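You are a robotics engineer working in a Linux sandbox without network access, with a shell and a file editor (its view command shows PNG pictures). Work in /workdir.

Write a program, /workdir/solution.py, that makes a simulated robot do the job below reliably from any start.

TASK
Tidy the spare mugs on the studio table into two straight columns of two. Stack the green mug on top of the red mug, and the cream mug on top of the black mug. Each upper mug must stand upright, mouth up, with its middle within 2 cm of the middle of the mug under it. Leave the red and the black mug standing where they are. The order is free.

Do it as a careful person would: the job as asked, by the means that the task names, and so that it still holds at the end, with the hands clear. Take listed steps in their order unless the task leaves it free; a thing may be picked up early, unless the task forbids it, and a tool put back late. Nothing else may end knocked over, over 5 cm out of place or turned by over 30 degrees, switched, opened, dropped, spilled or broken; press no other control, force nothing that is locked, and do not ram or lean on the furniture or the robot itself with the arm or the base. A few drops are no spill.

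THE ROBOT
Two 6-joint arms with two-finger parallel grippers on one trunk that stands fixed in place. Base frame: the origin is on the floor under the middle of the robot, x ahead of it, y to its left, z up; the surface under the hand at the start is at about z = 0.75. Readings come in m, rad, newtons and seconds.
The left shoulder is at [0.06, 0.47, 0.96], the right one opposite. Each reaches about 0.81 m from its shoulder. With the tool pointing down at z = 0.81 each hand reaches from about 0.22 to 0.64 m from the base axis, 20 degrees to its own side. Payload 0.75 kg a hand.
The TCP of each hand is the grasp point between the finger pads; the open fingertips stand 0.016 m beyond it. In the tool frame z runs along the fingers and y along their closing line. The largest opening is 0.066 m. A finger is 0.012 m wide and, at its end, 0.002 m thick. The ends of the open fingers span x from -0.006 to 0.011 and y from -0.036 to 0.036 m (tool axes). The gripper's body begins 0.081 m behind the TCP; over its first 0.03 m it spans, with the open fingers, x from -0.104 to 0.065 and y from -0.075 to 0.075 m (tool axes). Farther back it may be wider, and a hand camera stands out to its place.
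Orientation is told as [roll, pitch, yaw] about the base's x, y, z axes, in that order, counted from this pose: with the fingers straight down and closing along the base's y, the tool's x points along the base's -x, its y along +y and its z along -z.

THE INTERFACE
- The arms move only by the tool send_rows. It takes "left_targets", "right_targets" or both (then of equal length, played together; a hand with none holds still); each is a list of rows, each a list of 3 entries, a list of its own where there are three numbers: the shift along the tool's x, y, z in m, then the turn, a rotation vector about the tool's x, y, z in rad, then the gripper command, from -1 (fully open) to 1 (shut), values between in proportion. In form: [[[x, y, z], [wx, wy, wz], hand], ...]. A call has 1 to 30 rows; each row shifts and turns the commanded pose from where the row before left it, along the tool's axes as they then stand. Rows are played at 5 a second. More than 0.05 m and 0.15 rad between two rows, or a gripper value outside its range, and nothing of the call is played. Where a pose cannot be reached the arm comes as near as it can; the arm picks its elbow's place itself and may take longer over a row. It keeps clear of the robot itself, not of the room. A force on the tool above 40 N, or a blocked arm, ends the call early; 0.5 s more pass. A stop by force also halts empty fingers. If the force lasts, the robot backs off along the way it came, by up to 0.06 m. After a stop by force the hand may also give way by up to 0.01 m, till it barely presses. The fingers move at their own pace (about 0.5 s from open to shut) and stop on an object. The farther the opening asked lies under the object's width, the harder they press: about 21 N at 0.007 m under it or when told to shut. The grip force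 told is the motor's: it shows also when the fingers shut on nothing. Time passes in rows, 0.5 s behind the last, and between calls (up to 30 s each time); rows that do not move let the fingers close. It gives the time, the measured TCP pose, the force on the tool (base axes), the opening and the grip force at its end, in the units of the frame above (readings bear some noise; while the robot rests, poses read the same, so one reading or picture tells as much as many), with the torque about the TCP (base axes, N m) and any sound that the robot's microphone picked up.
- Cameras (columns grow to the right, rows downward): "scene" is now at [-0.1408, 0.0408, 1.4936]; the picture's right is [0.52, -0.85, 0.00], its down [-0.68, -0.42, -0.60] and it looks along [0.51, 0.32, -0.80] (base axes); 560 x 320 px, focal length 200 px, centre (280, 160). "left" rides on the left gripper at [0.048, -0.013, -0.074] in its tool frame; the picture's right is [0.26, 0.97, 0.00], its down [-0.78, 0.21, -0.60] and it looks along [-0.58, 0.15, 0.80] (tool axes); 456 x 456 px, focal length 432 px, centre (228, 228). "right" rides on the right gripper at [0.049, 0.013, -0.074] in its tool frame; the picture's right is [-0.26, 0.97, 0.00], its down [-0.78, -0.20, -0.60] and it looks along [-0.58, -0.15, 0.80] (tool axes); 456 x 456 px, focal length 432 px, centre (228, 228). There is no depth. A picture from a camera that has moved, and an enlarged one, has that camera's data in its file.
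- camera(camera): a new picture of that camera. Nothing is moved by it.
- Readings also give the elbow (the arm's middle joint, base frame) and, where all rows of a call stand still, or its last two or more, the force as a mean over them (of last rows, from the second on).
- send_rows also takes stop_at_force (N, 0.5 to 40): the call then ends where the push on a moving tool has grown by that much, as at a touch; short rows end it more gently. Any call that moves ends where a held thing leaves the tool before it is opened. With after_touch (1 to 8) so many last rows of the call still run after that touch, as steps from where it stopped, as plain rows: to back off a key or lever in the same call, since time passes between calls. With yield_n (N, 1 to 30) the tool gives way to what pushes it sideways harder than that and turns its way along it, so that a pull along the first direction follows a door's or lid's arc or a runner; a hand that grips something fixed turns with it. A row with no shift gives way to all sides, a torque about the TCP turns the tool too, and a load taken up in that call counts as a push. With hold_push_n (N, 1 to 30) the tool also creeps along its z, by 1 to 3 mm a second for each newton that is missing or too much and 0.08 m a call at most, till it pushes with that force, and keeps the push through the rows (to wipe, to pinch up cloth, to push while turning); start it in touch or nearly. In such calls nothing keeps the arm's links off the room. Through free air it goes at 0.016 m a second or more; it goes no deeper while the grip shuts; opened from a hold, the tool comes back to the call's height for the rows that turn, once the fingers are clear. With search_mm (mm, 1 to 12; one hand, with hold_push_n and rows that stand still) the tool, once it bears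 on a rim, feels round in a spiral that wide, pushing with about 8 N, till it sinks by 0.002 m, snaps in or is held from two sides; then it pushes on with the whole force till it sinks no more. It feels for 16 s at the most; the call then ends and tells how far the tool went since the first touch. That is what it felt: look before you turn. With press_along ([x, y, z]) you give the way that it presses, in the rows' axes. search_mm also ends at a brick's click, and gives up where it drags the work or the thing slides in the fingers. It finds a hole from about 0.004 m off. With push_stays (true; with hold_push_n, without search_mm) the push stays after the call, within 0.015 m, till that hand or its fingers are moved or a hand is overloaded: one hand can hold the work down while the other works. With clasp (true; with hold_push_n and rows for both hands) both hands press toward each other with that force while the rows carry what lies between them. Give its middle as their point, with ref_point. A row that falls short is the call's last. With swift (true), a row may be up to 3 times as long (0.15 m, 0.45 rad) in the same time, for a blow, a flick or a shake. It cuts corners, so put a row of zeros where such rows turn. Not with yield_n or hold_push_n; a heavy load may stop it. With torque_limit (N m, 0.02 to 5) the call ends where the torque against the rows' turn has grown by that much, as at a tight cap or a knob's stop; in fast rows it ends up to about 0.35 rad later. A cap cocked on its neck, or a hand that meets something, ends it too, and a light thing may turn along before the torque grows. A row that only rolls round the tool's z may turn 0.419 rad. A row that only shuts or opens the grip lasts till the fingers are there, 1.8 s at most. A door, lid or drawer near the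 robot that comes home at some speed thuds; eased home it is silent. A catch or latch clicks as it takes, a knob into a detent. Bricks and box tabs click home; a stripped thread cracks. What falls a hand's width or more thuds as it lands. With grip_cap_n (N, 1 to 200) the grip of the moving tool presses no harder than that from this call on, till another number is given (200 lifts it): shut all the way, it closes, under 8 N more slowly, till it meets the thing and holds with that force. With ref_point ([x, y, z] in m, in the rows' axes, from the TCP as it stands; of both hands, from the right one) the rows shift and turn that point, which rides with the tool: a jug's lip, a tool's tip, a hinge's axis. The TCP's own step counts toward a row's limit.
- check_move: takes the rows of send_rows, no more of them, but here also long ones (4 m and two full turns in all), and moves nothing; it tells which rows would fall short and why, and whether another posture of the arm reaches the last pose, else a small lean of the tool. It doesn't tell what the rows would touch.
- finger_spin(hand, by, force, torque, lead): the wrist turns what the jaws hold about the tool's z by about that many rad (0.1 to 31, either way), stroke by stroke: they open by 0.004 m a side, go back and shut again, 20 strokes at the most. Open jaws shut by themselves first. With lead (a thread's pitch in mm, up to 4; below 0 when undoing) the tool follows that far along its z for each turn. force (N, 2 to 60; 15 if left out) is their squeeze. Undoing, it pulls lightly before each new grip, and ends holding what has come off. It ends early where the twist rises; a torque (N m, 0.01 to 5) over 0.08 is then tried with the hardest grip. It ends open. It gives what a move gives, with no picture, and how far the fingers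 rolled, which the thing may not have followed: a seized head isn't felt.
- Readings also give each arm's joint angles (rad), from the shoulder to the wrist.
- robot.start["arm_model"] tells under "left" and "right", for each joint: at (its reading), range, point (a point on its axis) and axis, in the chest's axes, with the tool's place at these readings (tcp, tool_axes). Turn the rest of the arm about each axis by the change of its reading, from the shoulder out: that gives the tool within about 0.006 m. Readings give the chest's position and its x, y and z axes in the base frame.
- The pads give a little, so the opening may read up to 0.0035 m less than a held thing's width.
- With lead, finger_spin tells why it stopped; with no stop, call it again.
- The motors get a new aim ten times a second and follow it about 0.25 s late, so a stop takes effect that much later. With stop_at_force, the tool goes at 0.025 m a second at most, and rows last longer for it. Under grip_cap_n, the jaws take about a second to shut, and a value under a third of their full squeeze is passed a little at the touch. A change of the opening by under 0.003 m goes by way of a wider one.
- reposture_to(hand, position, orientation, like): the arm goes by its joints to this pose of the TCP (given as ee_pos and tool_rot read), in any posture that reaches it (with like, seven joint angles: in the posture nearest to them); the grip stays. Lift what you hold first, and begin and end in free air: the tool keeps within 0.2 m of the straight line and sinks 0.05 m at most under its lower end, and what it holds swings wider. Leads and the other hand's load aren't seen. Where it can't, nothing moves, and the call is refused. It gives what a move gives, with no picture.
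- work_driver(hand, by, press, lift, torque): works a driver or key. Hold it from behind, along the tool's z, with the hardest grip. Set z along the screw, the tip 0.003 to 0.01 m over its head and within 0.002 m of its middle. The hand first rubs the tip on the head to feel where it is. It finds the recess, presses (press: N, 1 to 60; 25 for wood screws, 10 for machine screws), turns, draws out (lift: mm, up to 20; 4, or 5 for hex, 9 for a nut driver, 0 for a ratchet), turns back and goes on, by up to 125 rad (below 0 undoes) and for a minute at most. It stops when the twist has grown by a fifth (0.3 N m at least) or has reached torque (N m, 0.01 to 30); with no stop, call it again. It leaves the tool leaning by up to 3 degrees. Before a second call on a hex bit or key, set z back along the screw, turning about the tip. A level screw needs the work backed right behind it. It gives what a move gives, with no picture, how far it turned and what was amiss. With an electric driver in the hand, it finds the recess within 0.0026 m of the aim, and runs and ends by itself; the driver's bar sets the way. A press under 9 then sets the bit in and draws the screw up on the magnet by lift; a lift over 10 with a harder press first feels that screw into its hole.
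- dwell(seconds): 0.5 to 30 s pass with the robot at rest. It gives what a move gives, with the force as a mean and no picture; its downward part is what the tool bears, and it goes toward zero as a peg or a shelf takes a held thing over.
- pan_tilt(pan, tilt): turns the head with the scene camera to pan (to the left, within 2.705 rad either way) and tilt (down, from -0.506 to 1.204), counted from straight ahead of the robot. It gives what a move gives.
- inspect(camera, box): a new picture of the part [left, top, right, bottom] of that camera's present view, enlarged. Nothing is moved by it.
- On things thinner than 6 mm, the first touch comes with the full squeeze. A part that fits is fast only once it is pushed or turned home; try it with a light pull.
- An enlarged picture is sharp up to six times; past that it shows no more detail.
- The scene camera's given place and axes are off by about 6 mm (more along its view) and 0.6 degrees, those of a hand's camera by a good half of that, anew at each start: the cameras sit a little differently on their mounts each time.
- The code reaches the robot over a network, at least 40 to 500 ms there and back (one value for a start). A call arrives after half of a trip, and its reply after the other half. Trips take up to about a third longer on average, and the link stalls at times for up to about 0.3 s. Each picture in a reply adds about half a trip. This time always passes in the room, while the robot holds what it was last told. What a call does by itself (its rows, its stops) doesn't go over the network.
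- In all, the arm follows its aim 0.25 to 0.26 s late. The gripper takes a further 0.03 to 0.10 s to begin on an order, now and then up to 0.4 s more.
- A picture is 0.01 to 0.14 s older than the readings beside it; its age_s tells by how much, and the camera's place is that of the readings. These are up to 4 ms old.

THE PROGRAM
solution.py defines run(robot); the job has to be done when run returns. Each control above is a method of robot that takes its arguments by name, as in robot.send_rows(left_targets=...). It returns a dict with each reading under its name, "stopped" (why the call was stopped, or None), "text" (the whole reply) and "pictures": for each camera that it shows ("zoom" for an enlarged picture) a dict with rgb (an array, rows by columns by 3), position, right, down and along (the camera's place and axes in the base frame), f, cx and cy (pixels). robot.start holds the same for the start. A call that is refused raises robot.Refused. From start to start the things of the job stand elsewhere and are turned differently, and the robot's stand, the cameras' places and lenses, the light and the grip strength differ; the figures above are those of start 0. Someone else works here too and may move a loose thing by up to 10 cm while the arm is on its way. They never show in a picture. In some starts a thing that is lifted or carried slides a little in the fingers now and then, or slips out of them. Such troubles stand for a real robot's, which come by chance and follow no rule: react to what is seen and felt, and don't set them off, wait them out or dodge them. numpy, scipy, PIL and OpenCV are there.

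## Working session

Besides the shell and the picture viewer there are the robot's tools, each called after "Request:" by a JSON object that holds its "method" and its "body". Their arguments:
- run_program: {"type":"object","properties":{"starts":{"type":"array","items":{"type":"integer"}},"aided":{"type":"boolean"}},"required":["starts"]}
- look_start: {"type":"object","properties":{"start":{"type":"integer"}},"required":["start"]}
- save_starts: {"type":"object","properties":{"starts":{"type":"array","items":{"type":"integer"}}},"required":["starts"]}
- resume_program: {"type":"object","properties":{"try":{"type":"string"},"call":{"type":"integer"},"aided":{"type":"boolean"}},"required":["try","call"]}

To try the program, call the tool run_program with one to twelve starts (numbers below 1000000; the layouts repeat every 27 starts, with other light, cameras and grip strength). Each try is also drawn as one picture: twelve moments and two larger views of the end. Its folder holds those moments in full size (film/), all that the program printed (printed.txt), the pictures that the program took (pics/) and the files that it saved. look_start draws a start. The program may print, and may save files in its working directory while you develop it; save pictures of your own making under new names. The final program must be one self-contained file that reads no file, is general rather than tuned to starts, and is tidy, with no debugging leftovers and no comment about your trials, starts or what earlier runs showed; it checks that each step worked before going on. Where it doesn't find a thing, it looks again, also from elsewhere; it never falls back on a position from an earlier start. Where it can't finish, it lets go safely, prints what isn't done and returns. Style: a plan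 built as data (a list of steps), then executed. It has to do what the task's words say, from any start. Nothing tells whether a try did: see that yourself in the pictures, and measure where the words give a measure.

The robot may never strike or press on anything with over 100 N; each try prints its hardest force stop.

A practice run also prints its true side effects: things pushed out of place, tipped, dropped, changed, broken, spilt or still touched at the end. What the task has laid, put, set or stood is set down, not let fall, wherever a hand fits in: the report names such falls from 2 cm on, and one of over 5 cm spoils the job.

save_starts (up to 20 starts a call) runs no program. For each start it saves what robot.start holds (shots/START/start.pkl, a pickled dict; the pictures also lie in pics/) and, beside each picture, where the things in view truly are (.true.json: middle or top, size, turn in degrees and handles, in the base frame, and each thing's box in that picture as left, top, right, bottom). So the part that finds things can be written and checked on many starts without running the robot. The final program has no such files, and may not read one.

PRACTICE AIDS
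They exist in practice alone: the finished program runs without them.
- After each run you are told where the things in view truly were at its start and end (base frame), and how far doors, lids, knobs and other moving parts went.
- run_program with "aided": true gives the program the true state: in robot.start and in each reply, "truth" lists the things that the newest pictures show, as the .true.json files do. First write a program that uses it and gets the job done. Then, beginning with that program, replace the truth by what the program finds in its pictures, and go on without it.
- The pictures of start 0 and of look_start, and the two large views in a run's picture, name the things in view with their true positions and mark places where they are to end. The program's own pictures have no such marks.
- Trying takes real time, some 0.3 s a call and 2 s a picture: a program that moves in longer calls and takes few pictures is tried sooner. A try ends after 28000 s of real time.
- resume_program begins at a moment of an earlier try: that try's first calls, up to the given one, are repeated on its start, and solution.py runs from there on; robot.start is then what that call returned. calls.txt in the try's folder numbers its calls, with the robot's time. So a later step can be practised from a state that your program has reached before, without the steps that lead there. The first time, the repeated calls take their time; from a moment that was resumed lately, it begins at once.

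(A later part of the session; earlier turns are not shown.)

View /workdir/view/a.png

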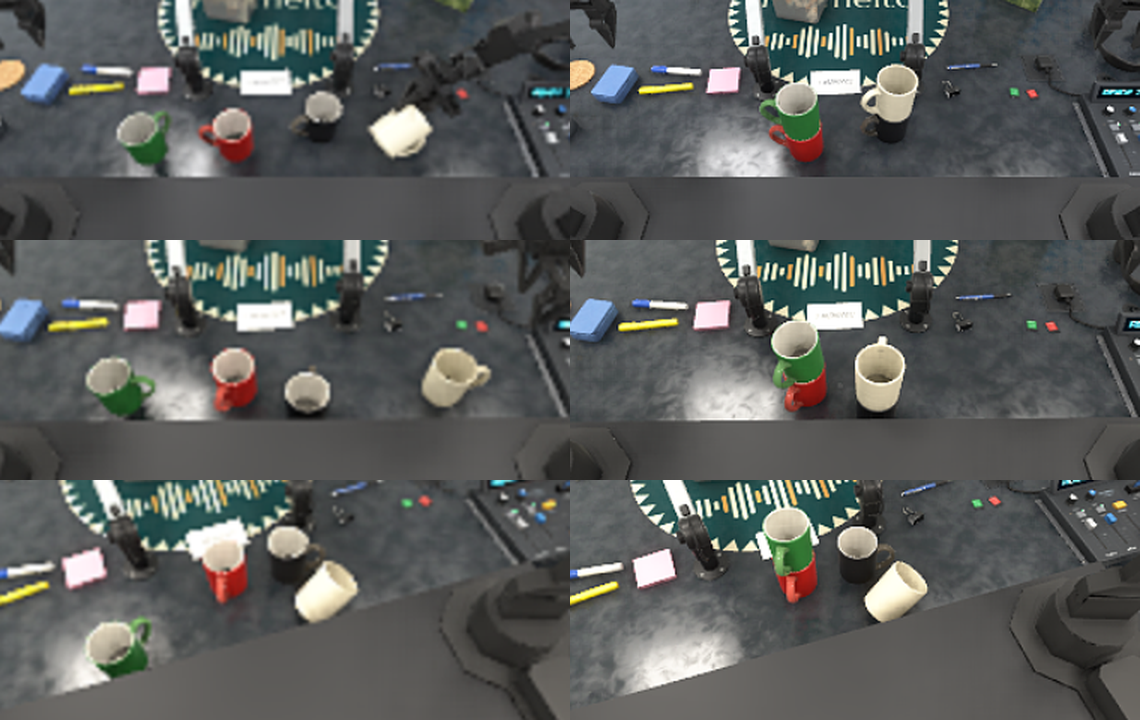

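```bash
cd /workdir && wc -l dev/*.py && cat dev/main.py | sed -n 1,420p
```

```text
    22 dev/brief.py
    52 dev/calib.py
    21 dev/calls.py
    64 dev/collect.py
    33 dev/data.py
    87 dev/devtrace.py
    31 dev/exp1.py
    31 dev/fallen.py
    26 dev/fits.py
    21 dev/geo.py
    15 dev/hang.py
    32 dev/knock.py
    51 dev/lib.py
  1060 dev/main.py
   874 dev/main_v2.py
   934 dev/main_v3.py
   939 dev/main_v4.py
   144 dev/motion.py
    17 dev/plantest.py
    10 dev/postest.py
    17 dev/sheet.py
   934 dev/solution_016.py
     2 dev/stub.py
    18 dev/t1.py
    21 dev/t10.py
    20 dev/t11.py
     7 dev/t12.py
    24 dev/t13.py
    13 dev/t14.py
    21 dev/t15.py
    25 dev/t2.py
    25 dev/t3.py
    17 dev/t4.py
    13 dev/t5.py
     7 dev/t6.py
    17 dev/t7.py
    28 dev/t8.py
     8 dev/t9.py
   213 dev/vision.py
  5894 total
"""Stacks the green mug on the red one and the cream mug on the black one.

The head camera finds the mugs by fitting their outline. A hand pinches the upper mug's wall,
guided by its own camera, and the head camera then watches the held mug down onto its seat.
"""
from contextlib import suppress
from dataclasses import dataclass, replace

import cv2
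import numpy as np
from scipy.spatial.transform import Rotation

STACKS = [("green", "red"), ("cream", "black")]
ATTEMPTS = 8

# The room and the robot, in m.
UP = np.array([0.0, 0.0, 1.0])
TABLE_Z = 0.75
TABLE_AREA = ((0.14, 0.72), (-0.62, 0.62))
DECK_X, DECK_Z = 0.19, 0.835
SHOULDER = {"left": np.array([0.06, 0.47, 0.96]), "right": np.array([0.06, -0.47, 0.96])}
LINK, HAND_LENGTH, FULL_OPENING = 0.303, 0.2, 0.066
# From shoulder to wrist. In a straighter arm the joints' friction reads as a force that stops it.
EASY_REACH, REACH = 0.577, 0.586
OTHER = {"left": "right", "right": "left"}
# Each hand camera's place and line of sight in the tool's axes.
LENS = {"left": np.array([(0.048, -0.013, -0.074), (-0.576, 0.153, 0.803)]),
        "right": np.array([(0.048, 0.013, -0.074), (-0.576, -0.153, 0.803)])}
TOOL_DOWN = np.diag([-1.0, 1.0, -1.0])
TRAVEL_Z = 1.03
# The gripper as boxes (low corner, high corner) in the tool's axes.
HAND_BOXES = np.array([
    [(-0.011, -0.010, -0.010), (0.011, 0.010, 0.016)],
    [(-0.020, -0.022, -0.040), (0.020, 0.022, -0.010)],
    [(-0.030, -0.038, -0.081), (0.030, 0.038, -0.040)],
    [(-0.038, -0.075, -0.115), (0.038, 0.075, -0.081)],
    [(0.035, -0.026, -0.095), (0.065, 0.026, -0.062)],
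    [(-0.104, -0.024, -0.140), (-0.038, 0.024, -0.081)],
    [(-0.035, -0.035, -0.240), (0.035, 0.035, -0.115)]])
# Ways to look at the table: head pan and tilt, and the left hand's place (the right one mirrors it).
OUTLOOKS = [(0.0, 0.95, (0.32, 0.44, 1.06)), (0.3, 1.0, (0.36, 0.58, 1.1)), (-0.3, 1.0, (0.36, 0.58, 1.1))]

# A mug, in m from the middle of its foot. Rings are (radius, height).
HEIGHT, RADIUS, FOOT_RADIUS, WALL = 0.095, 0.040, 0.038, 0.004
NESTING = 0.0035
FOOT_RING, FOOT_FILLET = (0.034, 0.004), 0.004
TOP_RING, TOP_FILLET = (0.038, 0.093), 0.002
LINED_MOUTH = (0.0382, 0.0951), (0.0381, 0.0940)
PLAIN_MOUTH = (0.0401, 0.0933), (0.0363, 0.0941)
HANDLE_PATH = np.array([(0.044, 0.079), (0.050, 0.081), (0.060, 0.078), (0.068, 0.067), (0.072, 0.055),
                        (0.069, 0.042), (0.060, 0.028), (0.050, 0.019), (0.044, 0.016)])
HANDLE_HALF_WIDTH, HANDLE_HALF_THICKNESS = 0.0062, 0.004
# Mixes of red, green and blue in which a mug's wall, mouth and handle stand out from what is around them.
WALL_TINT = {"green": (-0.6, 1.0, -0.4), "red": (1.0, -0.5, -0.5),
             "cream": (0.55, 0.55, -0.35), "black": (-0.5, -0.7, -1.0)}
MOUTH_TINT = {"green": (0.6, 0.0, 0.4), "red": (0.0, 0.5, 0.5),
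              "cream": (0.33, 0.33, 0.33), "black": (0.33, 0.33, 0.33)}
HANDLE_TINTS = {"green": [(-0.2, 0.7, -0.3)], "red": [(0.7, -0.1, -0.3)],
                "cream": [(0.55, 0.55, -0.35), (0.6, 0.4, -1.2)], "black": [(1.0, 0.2, -0.8)]}
RIM, LIP, BODY = range(3)
# How far the fit of a mug may stray: sideways, in height and in tilt.
STANDING, LYING, LOOSE = (0.02, 0.00005, 0.0005), (0.02, 0.001, 0.2), (0.02, 0.02, 0.15)

# How a mug is handled, in m.
GRIP_DEPTH, OPENING = 0.026, 0.040
VIEWED_RIM = np.array([-0.042, 0.0, 0.1])
CLEARANCE, STANDOFF, HOVER = 0.045, 0.095, 0.017
DESCENT_LAG = 0.004 * UP
# A mug that is set down a little toward its handle is not tipped into the mouth below by the handle's weight.
TOWARD_HANDLE = 0.0007
# A fallen mug is turned under the open fingertips, with the TCP so high over its axis, and follows them so late (rad).
STRADDLE, TURN_LOSS = 0.037, 0.2


class Setback(Exception):
    """A step did not work."""


# ---------------------------------------------------------------- geometry

def dot(a, b):
    return np.sum(a * b, -1)


def norm(v):
    return np.linalg.norm(v, axis=-1)


def unit(v):
    return v / (norm(v)[..., None] + 1e-12)


def wrap(angle):
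    return (angle + np.pi) % (2 * np.pi) - np.pi


def turn(vector):
    return Rotation.from_rotvec(vector).as_matrix()


def yawed(angle):
    return turn(np.multiply.outer(angle, UP))


def flat(angle):
    return np.stack([np.cos(angle), np.sin(angle), 0 * angle], -1)


def angle_between(a, b):
    return np.arctan2(norm(np.cross(a, b)), a @ b)


def tipping(start, end):
    """The shortest turn that takes one direction to another."""
    return turn(unit(np.cross(start, end)) * angle_between(start, end))


def lattice(*axes):
    return np.stack([grid.ravel() for grid in np.meshgrid(*axes, indexing="ij")], 1)


@dataclass
class Mug:
    colour: str
    foot: np.ndarray
    axis: np.ndarray
    yaw: float = 0.0

    @property
    def middle(self):
        return self.foot + self.axis * HEIGHT / 2

    @property
    def top(self):
        return self.foot + self.axis * HEIGHT

    @property
    def seat(self):
        """Where the foot of a mug stacked on this one rests."""
        return self.top - self.axis * NESTING

    @property
    def on_table(self):
        return self.foot[2] < TABLE_Z + HEIGHT / 2

    @property
    def tilt(self):
        return np.degrees(angle_between(self.axis, UP))

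    @property
    def lying(self):
        return self.tilt > 60

    @property
    def lowest(self):
        return self.foot[2] - FOOT_RADIUS * norm(self.axis[:2])

    @property
    def frame(self):
        return tipping(UP, self.axis) @ yawed(self.yaw)

    def moved(self, spin, old, new):
        """This mug, turned by spin about the point old, which goes to new."""
        x, y, _ = tipping(spin @ self.axis, UP) @ spin @ self.frame[:, 0]
        return Mug(self.colour, new + spin @ (self.foot - old), spin @ self.axis, np.arctan2(y, x))

    def hides(self, points, eye):
        start, ray = points - self.foot, unit(eye - points)
        rise, climb = dot(start, self.axis), dot(ray, self.axis)
        side, drift = start - rise[..., None] * self.axis, ray - climb[..., None] * self.axis
        ends = np.stack([-rise, HEIGHT - rise]) / (climb + 1e-9)
        first, last = np.maximum(ends.min(0), 0), ends.max(0)
        nearest = np.clip(-dot(side, drift) / (dot(drift, drift) + 1e-9), first, last)
        return (last > first) & (norm(side + nearest[..., None] * drift) < RADIUS)

    def gap(self, points):
        """How far points lie from the room that the mug and its handle take up."""
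        x, y, z = np.moveaxis((points - self.foot) @ self.frame, -1, 0)
        handle = np.hypot(x - np.clip(x, 0, HANDLE_PATH[:, 0].max()), y) - HANDLE_HALF_WIDTH
        return np.maximum(np.minimum(np.hypot(x, y) - RADIUS, handle), abs(z - HEIGHT / 2) - HEIGHT / 2)


@dataclass
class Hand:
    """A gripper at a pose, or at many, as something that blocks the view."""
    p: np.ndarray
    R: np.ndarray

    def hides(self, points, eye):
        start, ray = (points - self.p[..., None, :]) @ self.R, (eye - points) @ self.R + 1e-9
        hidden = False
        for low, high in HAND_BOXES:
            a, b = (low - start) / ray, (high - start) / ray
            hidden = hidden | (np.maximum(np.minimum(a, b).max(-1), 0) < np.maximum(a, b).min(-1))
        return hidden


def outline(colour, foot, axis, eye, count):
    """A mug's edges as the eye sees them: points, tangents, outward ways, kinds, and which of them exist."""
    foot = foot[..., None, :]
    rise = dot(eye - foot, axis)
    level = eye - foot - rise[..., None] * axis
    near = unit(level)
    across = np.cross(axis, near)
    cover = (FOOT_RADIUS + (RADIUS - FOOT_RADIUS) * rise / HEIGHT) / norm(level)
    edge = np.arccos(np.minimum(cover, 0.7))
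    steps = (np.arange(count) + 0.5) / count * 2 - 1

    def spokes(angles):
        return np.cos(angles)[..., None] * near + np.sin(angles)[..., None] * across

    def arc(kind, exists, angles, ring, fillet=0.0, way=1):
        spoke = spokes(angles)
        tangent, core = np.cross(axis, spoke), foot + ring[0] * spoke + ring[1] * axis
        out = way * unit(np.cross(tangent, eye - core))
        return kind, exists, core + fillet * out, tangent, out

    front, back, aside = edge * steps, np.pi + (np.pi - edge) * steps, cover < 0.75
    side, share = spokes(edge * np.sign(steps)), 0.1 + 0.8 * abs(steps)[:, None]
    wall = foot + (FOOT_RADIUS + (RADIUS - FOOT_RADIUS) * share) * side + share * HEIGHT * axis
    plain = colour == "cream"
    far_ring, near_ring = PLAIN_MOUTH if plain else LINED_MOUTH
    parts = [arc(RIM, rise > HEIGHT, back, far_ring),
             arc(LIP if plain else RIM, rise > HEIGHT, 0.9 * front, near_ring, way=-1 if plain else 1),
             arc(BODY, aside & (rise > 0), front, FOOT_RING, FOOT_FILLET),
             (BODY, aside, wall, axis + 0 * side, side)]
    if np.any(rise <= HEIGHT):
        parts += [arc(BODY, aside & (rise <= HEIGHT), front, TOP_RING, TOP_FILLET, way=-1),
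                  arc(BODY, rise <= 0, back, FOOT_RING, FOOT_FILLET, way=-1)]
    kinds, exist, *vectors = zip(*parts)
    return (*(np.concatenate(vector, -2) for vector in vectors), np.repeat(kinds, count),
            np.repeat(np.concatenate(exist, -1), count, -1))


# ---------------------------------------------------------------- seeing

def is_wall(colour, shades, white):
    r, g, b = np.moveaxis(shades + 4, -1, 0)
    if colour == "green":
        return (g > 1.3 * r) & (g > 1.15 * b)
    if colour == "red":
        return (r > 1.5 * g) & (r > 1.5 * b)
    plain = shades.max(-1) + 4 < 1.7 * (shades.min(-1) + 8)
    return plain & ((g > 0.7 * white) & (g > 70) if colour == "cream" else g < 0.6 * white)


def is_handle(colour, shades, white):
    r, g, b = np.moveaxis(shades + 4, -1, 0)
    if colour == "green":
        return (g > 1.15 * r) & (g > 1.1 * b)
    if colour == "red":
        return (r > 1.3 * g) & (r > 1.3 * b)
    return (r < 1.4 * g) & (g < 1.25 * r) & (g > 0.55 * white if colour == "cream" else g < 0.9 * white)


class View:
    """A picture with its camera, and the things known to stand in its way."""

    def __init__(self, picture, blockers, spin, shift):
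        self.eye = np.array(picture["position"]) + shift
        self.axes = np.array([picture["right"], picture["down"], picture["along"]]) @ spin.T
        self.f, self.centre = picture["f"], np.array([picture["cx"], picture["cy"]])
        self.rgb = picture["rgb"].astype(np.float32)
        self.size = np.array(self.rgb.shape[1::-1])
        self.blockers, self.blurred = blockers, {}

    def pixels(self, points):
        local = (points - self.eye) @ self.axes.T
        return self.centre + self.f * local[..., :2] / np.maximum(local[..., 2:], 1e-3)

    def scale(self, point):
        """Pixels to the metre at a point."""
        return self.f / max((point - self.eye) @ self.axes[2], 0.03)

    def shows(self, points):
        pixels = self.pixels(points)
        shown = np.all((pixels > 2) & (pixels < self.size - 2), -1)
        for blocker in self.blockers:
            shown &= ~blocker.hides(points, self.eye)
        return shown

    def shades(self, pixels, blur):
        blur = max(0.7, round(blur, 1))
        if blur not in self.blurred:
            self.blurred[blur] = cv2.GaussianBlur(self.rgb, (0, 0), blur)
        grid = (pixels - 0.5).astype(np.float32).reshape(len(pixels), -1, 2)
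        values = cv2.remap(self.blurred[blur], grid, None, cv2.INTER_LINEAR, borderMode=cv2.BORDER_REPLICATE)
        return values.reshape(*pixels.shape[:-1], 3)

    def edges(self, colour, foot, axis, count):
        """The outline's points, pixels, outward normals, tints, usual contrasts, and which are in sight."""
        points, tangents, outs, kinds, exist = outline(colour, foot, axis, self.eye, count)
        pixels = self.pixels(points)
        normals = unit(self.pixels(points + 1e-4 * tangents) - pixels)[..., ::-1] * [1, -1]
        normals *= np.sign(dot(normals, self.pixels(points + 1e-4 * outs) - pixels))[..., None]
        tints = np.where((kinds == BODY)[:, None], WALL_TINT[colour], MOUTH_TINT[colour])
        return points, pixels, normals, tints, np.where(kinds == LIP, 0.12, 0.5), exist & self.shows(points)

    def likeness(self, colour, feet, axis, step):
        """How well a mug at each of these places would explain the picture, from 0 to 1."""
        points, pixels, normals, tints, usual, seen = self.edges(colour, feet, axis, 14)
        width = max(1.0, 0.7 * step * self.scale(feet.mean(0) + axis * HEIGHT))
        inner, outer = (self.shades(pixels + side * width * normals, width / 2) for side in (-1, 1))
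        contrast = dot(inner - outer, tints) / ((inner + outer).mean(-1) / 2 + 20)
        sharp = np.sum(np.clip(contrast / usual, 0, 1) * seen, 1) / np.maximum(seen.sum(1), 28)
        mouth, wall = (points[:, 2:12] + (feet + axis * HEIGHT)[:, None]) / 2, points[:, 16:26] - axis * 0.02
        white = np.median(self.shades(self.pixels(mouth), width / 2)[..., 1], 1)[:, None]
        right, shown = is_wall(colour, self.shades(self.pixels(wall), width / 2), white), self.shows(wall)
        return sharp * (np.sum(right * shown, 1) + 0.5) / (shown.sum(1) + 1)

    def misses(self, mug, reach):
        """Edges within reach of the mug's outline: how far off they lie, how that changes as the mug
        shifts and turns (both in units of the reach), how clear they are, and which are in sight."""
        points, pixels, normals, tints, usual, seen = self.edges(mug.colour, mug.foot, mug.axis, 48)
        span = max(2.5, reach * self.scale(mug.middle))
        miss, contrast = self.nearest_edges(pixels, normals, tints, span)
        nudges = [*np.eye(3), *(np.cross(way, points - mug.middle) for way in np.eye(3))]
        slopes = np.stack([dot(self.pixels(points + 1e-5 * n) - pixels, normals) / 1e-5 for n in nudges], 1)
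        return miss / span, slopes / span, np.clip(contrast / (0.35 * usual) - 0.15, 0, 1) * seen, seen

    def nearest_edges(self, pixels, normals, tints, span):
        """How far along each normal the tint falls most steeply, and the contrast there."""
        offsets, width = np.linspace(-span, span, 21), max(1.0, span / 3)
        inner, outer = (self.shades(pixels[:, None] + (offsets[:, None] + side * width) * normals[:, None], span / 4)
                        for side in (-1, 1))
        fall = dot(inner - outer, tints[:, None]) / ((inner + outer).mean((1, 2))[:, None] / 2 + 20)
        peaks = fall[:, 1:-1] * (fall[:, 1:-1] >= fall[:, :-2]) * (fall[:, 1:-1] > fall[:, 2:])
        rows, best = np.arange(len(fall)), np.argmax(peaks * np.exp(-0.7 * (offsets[1:-1] / span) ** 2), 1)
        before, peak, after = (fall[rows, best + i] for i in range(3))
        between = np.clip(0.5 * (before - after) / np.minimum(before - 2 * peak + after, -1e-9), -1, 1)
        return offsets[best + 1] + between * span / 10, peaks[rows, best]

    def places_near(self, guess, spread, lean, level):
        """The likeliest poses within spread of the guess, across the line of sight, or at its height if level."""
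        step = 0.005
        shifts = np.arange(-spread, spread + step / 2, step)
        sight = unit(guess.middle - self.eye)
        offsets = lattice(shifts, shifts, [0.0]) @ tipping(-UP, sight).T
        if level:
            offsets -= np.outer(offsets[:, 2] / sight[2], sight)
        for axis in turn([0 * UP, *(lean * flat(np.arange(8) * np.pi / 4) if lean else [])]) @ guess.axis:
            feet = guess.middle + offsets - axis * HEIGHT / 2
            scores = self.likeness(guess.colour, feet, axis, step)
            for _ in range(1 if lean else 3):
                foot = feet[np.argmax(scores)]
                scores[norm(feet - foot) < 2.5 * step] = 0
                yield replace(guess, foot=foot, axis=axis)

    def places_on_table(self, colour, axes, height, step):
        """The likeliest poses of a mug with one of these axes, and with its middle so high over the table."""
        middles = lattice(*(np.arange(low, high, step) for low, high in TABLE_AREA), [TABLE_Z + height])
        scores = np.array([self.likeness(colour, middles - axis * HEIGHT / 2, axis, step) for axis in axes])
        for _ in range(3):
            if scores.max() > 0.25:
                way, place = np.unravel_index(np.argmax(scores), scores.shape)
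                scores[:, norm(middles - middles[place]) < 0.05] = 0
                yield Mug(colour, middles[place] - axes[way] * HEIGHT / 2, axes[way])

    def with_handle(self, mug):
        """The mug with the direction in which the picture shows its handle."""
        yaws = np.radians(np.arange(0, 360, 2.5))
        spokes = (flat(yaws) @ tipping(UP, mug.axis).T)[:, None]
        radius, height = (np.interp(np.linspace(0, 8, 33), range(9), column)[:, None] for column in HANDLE_PATH.T)
        core = mug.foot + radius * spokes + height * mug.axis
        out = unit(np.cross(np.gradient(core, axis=1), self.eye - core))
        broad = dot(out, np.cross(mug.axis, spokes))[..., None] ** 2
        half = np.sqrt(broad * HANDLE_HALF_WIDTH ** 2 + (1 - broad) * HANDLE_HALF_THICKNESS ** 2)
        evidence = 0
        for side in (-1, 1):
            inner, outer = (self.shades(self.pixels(core + side * out * (half + gap)), 1) for gap in (-0.0013, 0.0013))
            contrast = np.max((inner - outer) @ np.transpose(HANDLE_TINTS[mug.colour]), -1)
            contrast /= (inner + outer).mean(-1) / 2 + 20
            evidence += np.clip(contrast / 0.1, -0.3, 1) / 2
        white = np.median(self.shades(self.pixels(mug.top + 0.015 * spokes), 1)[..., 1])
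        evidence *= np.where(is_handle(mug.colour, self.shades(self.pixels(core), 1), white), 1, 0.3)
        seen = self.shows(core) & ~mug.hides(core, self.eye)
        return replace(mug, yaw=yaws[np.argmax(np.sum((evidence - 0.2) * seen, 1))])


def refine(views, mug, sway):
    """Fits a mug to the edges near its outline; gives it and the share of the outline that agrees.

    sway is how far the mug may be off sideways, in height and in tilt.
    """
    stiffness, strayed = 1 / np.repeat(sway, (2, 1, 3)) ** 2, np.zeros(6)
    for reach in (0.005, 0.005, 0.003, 0.003, 0.002, 0.002, 0.001, 0.001):
        miss, slopes, clear, seen = map(np.concatenate, zip(*(view.misses(mug, reach) for view in views)))
        change = np.zeros(6)
        for tolerance in (1, 0.5, 0.3, 0.25, 0.25):
            weights = 6 * clear / (1 + ((miss - slopes @ change) / tolerance) ** 2) ** 2
            change = np.linalg.solve(slopes.T * weights @ slopes + np.diag(stiffness),
                                     slopes.T * weights @ miss - stiffness * strayed)
        strayed += change
        mug = mug.moved(turn(change[3:]), mug.middle, mug.middle + change[:3])
    return mug, np.sum(clear * (abs(miss - slopes @ change) < 0.4)) / max(seen.sum(), 40)


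def find(views, guess, spread, sway, lean=0.0, support=0.55):
    """The mug near the guess that best fits the views, or None if none has this much support."""
    starts = [guess, *views[0].places_near(guess, spread, lean, level=sway[1] < 0.005)]
    if sway is LYING:
        starts += [replace(start, foot=start.top, axis=-start.axis) for start in starts]
    fits = [refine(views, start, sway) for start in starts]
    likes = [views[0].likeness(mug.colour, mug.foot[None], mug.axis, 0.003)[0] for mug, _ in fits]
    (mug, share), like = max(zip(fits, likes), key=lambda fit: fit[0][1] ** 2 * fit[1])
    return mug if share > support and like > 0.12 else None


class Camera:
    """A camera at rest, with a correction to the place and the axes that it is said to have."""

    def __init__(self, robot, name):
        self.robot, self.name = robot, name
        self.spin, self.shift = np.eye(3), np.zeros(3)
        self.refresh()

    def refresh(self):
        self.picture = self.robot.camera(camera=self.name)["pictures"][self.name]

    @property
```

```bash
cd /workdir && sed -n 420,760p dev/main.py
```

```text
    @property
    def wide(self):
        return View(self.picture, (), self.spin, self.shift)

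    def look(self, point, half_height, blockers=()):
        """An enlarged view that reaches half_height above and below the point."""
        wide = self.wide
        half = wide.size / 2 * np.clip(2 * half_height * wide.scale(point) / wide.size[1], 1 / 6, 1)
        centre = np.clip(wide.pixels(point), half, wide.size - half)
        reply = self.robot.inspect(camera=self.name, box=np.r_[centre - half, centre + half].tolist())
        return View(reply["pictures"]["zoom"], blockers, self.spin, self.shift)

    def correct(self, spin, old, new):
        """Turns what the camera sees by spin about the point old, and takes that point to new."""
        eye = self.wide.eye
        self.spin, self.shift = spin @ self.spin, self.shift + new + spin @ (eye - old) - eye


# ---------------------------------------------------------------- choosing a grasp

def over(value, start, end):
    """A cost that is 0 up to start, 1 at end, and grows steeply beyond."""
    return np.maximum(0, (value - start) / (end - start)) ** 2


def wrist(hand, p, R):
    """The wrist's place, counted from the shoulder."""
    return p - HAND_LENGTH * R[..., 2] - SHOULDER[hand]


def heading(hand, p, R):
    place = wrist(hand, p, R)
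    return np.arctan2(place[..., 1], place[..., 0])


def wrist_roll(hand, p, R):
    return wrap(np.arctan2(-R[..., 0, 1], R[..., 1, 1]) - heading(hand, p, R))


def strain(hand, p, R):
    """The cost of a pose near the end of the arm's reach or of its wrist's range."""
    place = wrist(hand, p, R)
    reach = norm(place)
    slope = np.arcsin(place[..., 2] / reach) - np.arccos(np.minimum(reach / (2 * LINK), 1))
    outward, sine, cosine = flat(heading(hand, p, R)), np.sin(slope)[..., None], np.cos(slope)[..., None]
    along, below = dot(outward * cosine + UP * sine, R[..., 2]), dot(outward * sine - UP * cosine, R[..., 2])
    return (over(reach, 0.54, 0.58) + over(reach, 0.585, 0.59) + over(reach, 0.24, 0.2) + over(below, 0.2, 0)
            + over(np.arccos(along), 1.9, 2.05) + over(abs(wrist_roll(hand, p, R)), 2.5, 2.7))


def hand_points(p, R):
    """Corners of the open fingers and points of the gripper's body, for many poses."""
    fingers = [(x * wide, y * (OPENING / 2 + thick), z) for x in (-1, 1) for y in (-1, 1)
               for z, wide, thick in ((0.016, 0.010, 0.003), (-0.02, 0.016, 0.02), (-0.06, 0.03, 0.035))]
    body = lattice(np.linspace(-0.104, 0.065, 6), np.linspace(-0.075, 0.075, 5), [-0.081])
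    return p[:, None] + np.einsum("nij,kj->nki", R, np.r_[fingers, body, [(0.06, 0.0, -0.06)]])


def room(points, mugs):
    """How near each set of points comes to the robot's deck or the mugs."""
    gaps = [np.maximum(points[..., 0] - DECK_X, points[..., 2] - DECK_Z), *(mug.gap(points) for mug in mugs)]
    return np.min(gaps, (0, 2))


def crowding(points, mugs):
    gap = room(points, mugs)
    return over(gap, 0.035, 0.015) + over(gap, 0.012, 0.008)


def trespass(points, far):
    """The cost of points that lie low beyond the mugs, where other things stand."""
    return over(np.minimum(points[..., 0] - far - RADIUS, TABLE_Z + 0.17 - points[..., 2]).max(1), 0, 0.025)


def viewing_place(top, R):
    """Where the tool stands for its camera to see the whole mouth of a mug."""
    return top - R @ VIEWED_RIM


@dataclass
class Grasp:
    """A hand on a mug: the tool's pose in the mug's frame, and the angle between the handles in the stack."""
    hand: str
    point: np.ndarray
    axes: np.ndarray
    twist: float = 0.0
    cost: float = 0.0

    def on(self, mug):
        return mug.foot + mug.frame @ self.point, mug.frame @ self.axes


def choose_grasp(upper, lower, others, eye, tried):
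    """The grasp that costs least in reach, room, the head camera's view and the handles' alignment."""
    spot, side, lean, twist = np.radians(
        lattice(np.arange(60, 301, 10), [-90, 90], np.arange(-20, 21, 5), np.arange(-40, 41, 10))).T
    point = flat(spot) * (RADIUS - WALL / 2) + UP * (HEIGHT - GRIP_DEPTH)
    axes = yawed(spot + side) @ TOOL_DOWN @ turn(np.multiply.outer(lean, [0, 1, 0]))
    spin = yawed(lower.yaw + twist)
    pick = upper.foot + point @ upper.frame.T, upper.frame @ axes
    place = lower.seat + np.einsum("nij,nj->ni", spin, point), spin @ axes
    at_pick = hand_points(*pick)
    edges, *_ = outline(upper.colour, lower.seat + UP * 0.015, UP, eye, 12)
    hidden = Hand(place[0] + UP * 0.015, place[1]).hides(edges, eye)
    handle = lower.seat + HANDLE_PATH[:, :1] * spin[:, None, :, 0] + HANDLE_PATH[:, 1:] * UP
    cost = (crowding(at_pick, [lower, *others]) + trespass(at_pick, upper.foot[0]) + crowding(hand_points(*place), others)
            + crowding(handle + 0.005 * UP, others) + over(hidden[:, 12:].mean(1), 0, 0.25)
            + over(abs(lean), 0, np.radians(20)) + 3 * abs(lean) + over(abs(twist), 0, np.radians(30))
            + over(abs(wrap(spot)), np.radians(90), np.radians(45)))
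    lift = lower.top[2] + CLEARANCE - upper.foot[2]
    grasps = []
    for hand in SHOULDER:
        rolls = wrist_roll(hand, *pick), wrist_roll(hand, *place)
        total = (cost + np.maximum(strain(hand, pick[0] + UP * lift, pick[1]),
                                   strain(hand, viewing_place(upper.top, pick[1]), pick[1]))
                 + strain(hand, place[0] + UP * CLEARANCE, place[1]) + 0.03 * (abs(rolls[0]) + abs(rolls[1] - rolls[0]))
                 + 0.4 * sum(norm(point - grasp.point) < 0.015 for grasp in tried if grasp.hand == hand))
        best = np.argmin(total)
        grasps.append(Grasp(hand, point[best], axes[best], twist[best], total[best]))
    return min(grasps, key=lambda grasp: grasp.cost)


def choose_righting(mug, others, far, reluctance):
    """A pinch that can stand a fallen mug up, and the shift and the turn on the table that it needs first."""
    steps = np.linspace(-0.08, 0.08, 5)
    moves = lattice(steps, steps, [0.0], np.radians(np.arange(-180, 181, 15)))
    shift, swing = moves[:, :3], moves[:, 3]
    middle, spin = mug.middle + shift, yawed(swing)
    way = np.stack([middle, middle - shift / 2], 1)
    effort = np.any(moves, 1) * (reluctance + 0.4 * abs(swing) + 10 * norm(shift) + over(room(way, others), 0.1, 0.075))
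    crest, upright = np.arctan2(mug.frame[2, 1], mug.frame[2, 0]), tipping(mug.axis, UP)
    options = []
    for hand in SHOULDER:
        for side in (-1, 1):
            spot = crest + side * np.radians(65)
            point = flat(spot + side * 0.25) * (RADIUS - WALL) + UP * (HEIGHT - 0.01)
            axes = yawed(spot - side * np.pi / 2) @ TOOL_DOWN @ turn([0, np.radians(40), 0])
            grasp = Grasp(hand, point, axes)
            p, R = grasp.on(mug)
            poses = [(middle + spin @ reach, spin @ way) for reach, way in (
                (p - mug.middle, R), (p - mug.middle + 0.058 * mug.axis, R), (upright @ (p - mug.middle), upright @ R))]
            points = np.concatenate([hand_points(*pose) for pose in poses], 1)
            cost = (effort + crowding(points, others) + trespass(points, far) + trespass(middle[:, None], far - 0.03)
                    + over(abs(points[..., 1]).max(1), 0.52, 0.56) + sum(strain(hand, *pose) for pose in poses)
                    + over(abs(wrap(spot)), np.radians(70), np.radians(35)))
            best = np.argmin(cost)
            options.append((replace(grasp, cost=cost[best]), shift[best], swing[best]))
    return min(options, key=lambda option: option[0].cost)


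def choose_straddle(mug, shift, swing):
    """The hand and the pose in which the open fingertips can ride on a fallen mug through a shift and a turn."""
    p, bearing = mug.middle + UP * STRADDLE, np.arctan2(mug.axis[1], mug.axis[0])
    grasps = []
    for hand in SHOULDER:
        for R in yawed(bearing + np.array([0, np.pi])) @ TOOL_DOWN:
            cost = (strain(hand, p, R) + strain(hand, p + shift, R) + norm(wrist(hand, p, R))
                    + over(abs(wrist_roll(hand, p, R) + swing), 1, 2.5))
            grasps.append(Grasp(hand, mug.frame.T @ (p - mug.foot), mug.frame.T @ R, cost=cost))
    return min(grasps, key=lambda grasp: grasp.cost)


def side_post(hand, target, blockers, busy):
    """A pose from which this hand's camera sees the target mug from the side, away from the busy places."""
    lens, sight = LENS[hand]
    edges, *_ = outline(target.colour, np.array([target.foot, target.seat + UP * HOVER]), UP, SHOULDER[hand], 12)
    posts = []
    for bearing, rise, distance in lattice(np.radians(np.arange(40, 141, 10)), np.radians([30, 36, 42]), [0.4, 0.5]):
        bearing *= np.sign(SHOULDER[hand][1])
        outward = flat(bearing) * np.cos(rise) + UP * np.sin(rise)
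        eye, R = target.top + distance * outward, yawed(bearing + np.pi) @ TOOL_DOWN
        R = tipping(R @ sight, -outward) @ R
        p = eye - R @ lens
        hidden = np.any([blocker.hides(edges.reshape(-1, 3), eye) for blocker in blockers], 0).mean()
        cost = (strain(hand, p, R) + over(hidden, 0, 0.3) + over(abs(np.cos(bearing)), 0, 0.9) + 0.5 * rise + distance
                + over(p[2], TRAVEL_Z + 0.01, TRAVEL_Z) + over(p[0], 0.42, 0.45) + over(p[0], 0.22, 0.16)
                + over(norm((np.array(busy) - p)[:, :2]).min(), 0.3, 0.26))
        posts.append((cost, p, R))
    return min(posts, key=lambda post: post[0])[1:]


# ---------------------------------------------------------------- moving

class Arm:
    """One arm: the pose that it was told (aim) and the pose that it reads."""

    def __init__(self, robot, hand):
        self.robot, self.hand, self.grip = robot, hand, -1.0
        self.read(robot.start)
        self.aim = self.pose

    def read(self, reply):
        self.pose = (np.array(reply[f"{self.hand}_ee_pos"]),
                     Rotation.from_euler("xyz", reply[f"{self.hand}_tool_rot"]).as_matrix() @ TOOL_DOWN)
        self.width = reply[f"{self.hand}_gripper_width"]

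    @property
    def lag(self):
        return self.pose[0] - self.aim[0]

    def rows(self, start, end, step, spin):
        """Eased rows along a straight line, with the wrist rolling the way that stays within its range."""
        (p0, R0), (p1, R1) = start, end
        swing = (wrist_roll(self.hand, *end) - wrist_roll(self.hand, *start)
                 + wrap(heading(self.hand, *end) - heading(self.hand, *start)))
        rest = Rotation.from_matrix(R0.T @ yawed(-swing) @ R1).as_rotvec()
        speeds = np.ones(1 + int(max(norm(p1 - p0) / step, (abs(swing) + norm(rest)) / spin)))
        if len(speeds) > 2:
            speeds = np.r_[1 / 3, 2 / 3, speeds[1:], 2 / 3, 1 / 3]
        shares = np.r_[0, np.cumsum(speeds)] / speeds.sum()
        axes = [yawed(swing * share) @ R0 @ turn(rest * share) for share in shares]
        return [[(a.T @ (p1 - p0) * share).tolist(), Rotation.from_matrix(a.T @ b).as_rotvec().tolist(), self.grip]
                for a, b, share in zip(axes, axes[1:], np.diff(shares))]

    def move(self, p, R=None, step=0.035, **options):
        """Moves the aim to a pose, or as near as the arm reaches; tells whether nothing stopped it."""
        R = self.aim[1] if R is None else R
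        place = wrist(self.hand, p, R)
        beyond = max(0, norm(place[:2]) - np.sqrt(REACH ** 2 - place[2] ** 2))
        end = p - beyond * flat(heading(self.hand, p, R)), R
        rows = self.rows(self.aim, end, step, 0.11)
        for first in range(0, len(rows), 30):
            reply = self.robot.send_rows(**{f"{self.hand}_targets": rows[first:first + 30]}, **options)
            self.read(reply)
            if reply["stopped"] or "out of reach" in reply["text"]:
                self.aim = self.pose
                return False
        self.aim = end
        return True

    def shift(self, offset, step=0.01, **options):
        return self.move(self.aim[0] + offset, step=step, **options)

    def come_down_to(self, p, R):
        """Arrives from above, always the same way, so that the joints' friction leaves the same lag each time."""
        bearing = heading(self.hand, p, R)
        return (self.move(p + 0.04 * UP - 0.005 * flat(bearing) + 0.006 * flat(bearing + np.pi / 2), R, step=0.02)
                and self.move(p, R, step=0.012))

    def set_fingers(self, opening):
        self.grip = 1 - 2 * opening / FULL_OPENING
        self.move(self.aim[0])

    def park(self, place):
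        place = np.array(place) * [1, np.sign(SHOULDER[self.hand][1]), 1]
        if norm(self.aim[0] - place) > 0.001:
            if self.pose[0][2] < TRAVEL_Z - 0.02:
                self.move(np.r_[self.aim[0][:2], TRAVEL_Z], step=0.025)
            self.grip = -1.0
            self.move(place, TOOL_DOWN)


# ---------------------------------------------------------------- the job

class Job:
    """The steps of stacking one mug on another. Mugs are kept as the head camera sees them."""

    def __init__(self, robot):
        self.robot = robot
        self.arms = {hand: Arm(robot, hand) for hand in SHOULDER}
        self.head, self.facing, self.levelled = Camera(robot, "scene"), None, False
        self.mugs, self.missing = {}, set()
        self.homes = {}             # where each mug last stood on the table
        self.grasps = {upper: [] for upper, _ in STACKS}
        self.arm = self.grasp = None
        self.offset = np.zeros(3)   # from a place in the head camera's view to the same in the arm's readings
        self.play = np.eye(3)       # how the hand's camera sees the room turned, through the wrist's play
        self.hold = None            # the held mug as last seen, with the arm's pose at that time
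        self.side = None            # the free hand's camera, once it is matched to the head's
        self.goal = None            # the pose from which the held mug is set down
        self.drift = np.zeros(3)    # how far it strays sideways as it is set down

    def others(self, *colours):
        return [mug for colour, mug in self.mugs.items() if colour not in colours]

    # -- finding the mugs

    def guesses(self, colour):
        """Where a mug may be: where it was, on the mug that it belongs on, or anywhere on the table."""
        if colour in self.mugs:
            yield self.mugs[colour]
        if dict(STACKS).get(colour) in self.mugs:
            yield Mug(colour, self.mugs[dict(STACKS)[colour]].seat, UP)
        table = self.head.look(np.r_[np.mean(TABLE_AREA, 1), TABLE_Z], 0.38)
        yield from table.places_on_table(colour, [UP], HEIGHT / 2, 0.008)
        if colour in self.homes:
            yield from table.places_on_table(colour, flat(np.arange(16) * np.pi / 8), RADIUS, 0.012)

    def locate(self, colour):
        for guess in self.guesses(colour):
            view = self.head.look(guess.middle, 0.09, self.others(colour))
            if guess.lying:
                mug = find([view], guess, 0.02, LYING, lean=0.2)
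            elif guess.on_table:
                mug = find([view], guess, 0.02, STANDING if self.levelled else (0.02, 0.02, 0.03))
            else:
                mug = (find([view], guess, 0.02, LOOSE, lean=0.15) or find([view], guess, 0.03, LOOSE, lean=0.35))
            if mug:
                self.mugs[colour] = view.with_handle(mug)
                self.missing.remove(colour)
                return

    def level_head(self):
        """Corrects the head camera so that the mugs stand upright on the table."""
        eye, mugs = self.head.wide.eye, self.others()
        spin = tipping(unit(np.median([mug.axis for mug in mugs], 0)), UP)
        new = eye + UP * (TABLE_Z - np.median([mug.moved(spin, eye, eye).foot[2] for mug in mugs]))
        self.head.correct(spin, eye, new)
        for mug in mugs:
            sight = spin @ (mug.middle - eye)
            middle = new + sight * (TABLE_Z + HEIGHT / 2 - new[2]) / sight[2]
            self.mugs[mug.colour] = replace(mug, foot=middle - UP * HEIGHT / 2, axis=UP)
        self.levelled = True

    def survey(self):
        """Finds the mugs with the hands out of the way, and looks from elsewhere for any that is missing."""
        self.missing = {colour for stack in STACKS for colour in stack}
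        for pan, tilt, place in OUTLOOKS:
            for arm in self.arms.values():
                arm.park(place)
            if self.facing != (pan, tilt):
                self.robot.pan_tilt(pan=pan, tilt=tilt)
                self.facing = pan, tilt
                self.head.refresh()
            for upper, lower in STACKS:
                if upper in self.missing:
                    self.locate(upper)
                if upper not in self.missing and not self.mugs[upper].on_table:
                    self.missing.discard(lower)
                elif lower in self.missing:
                    self.locate(lower)
            if not self.missing:
                break
        if not self.levelled and len(self.mugs) > 1:
            self.level_head()
        self.homes.update({colour: mug for colour, mug in self.mugs.items() if mug.on_table and not mug.lying})

    def has_fallen(self, colour):
        return colour not in self.missing and self.mugs[colour].lying

    def is_stacked(self, upper, lower):
```

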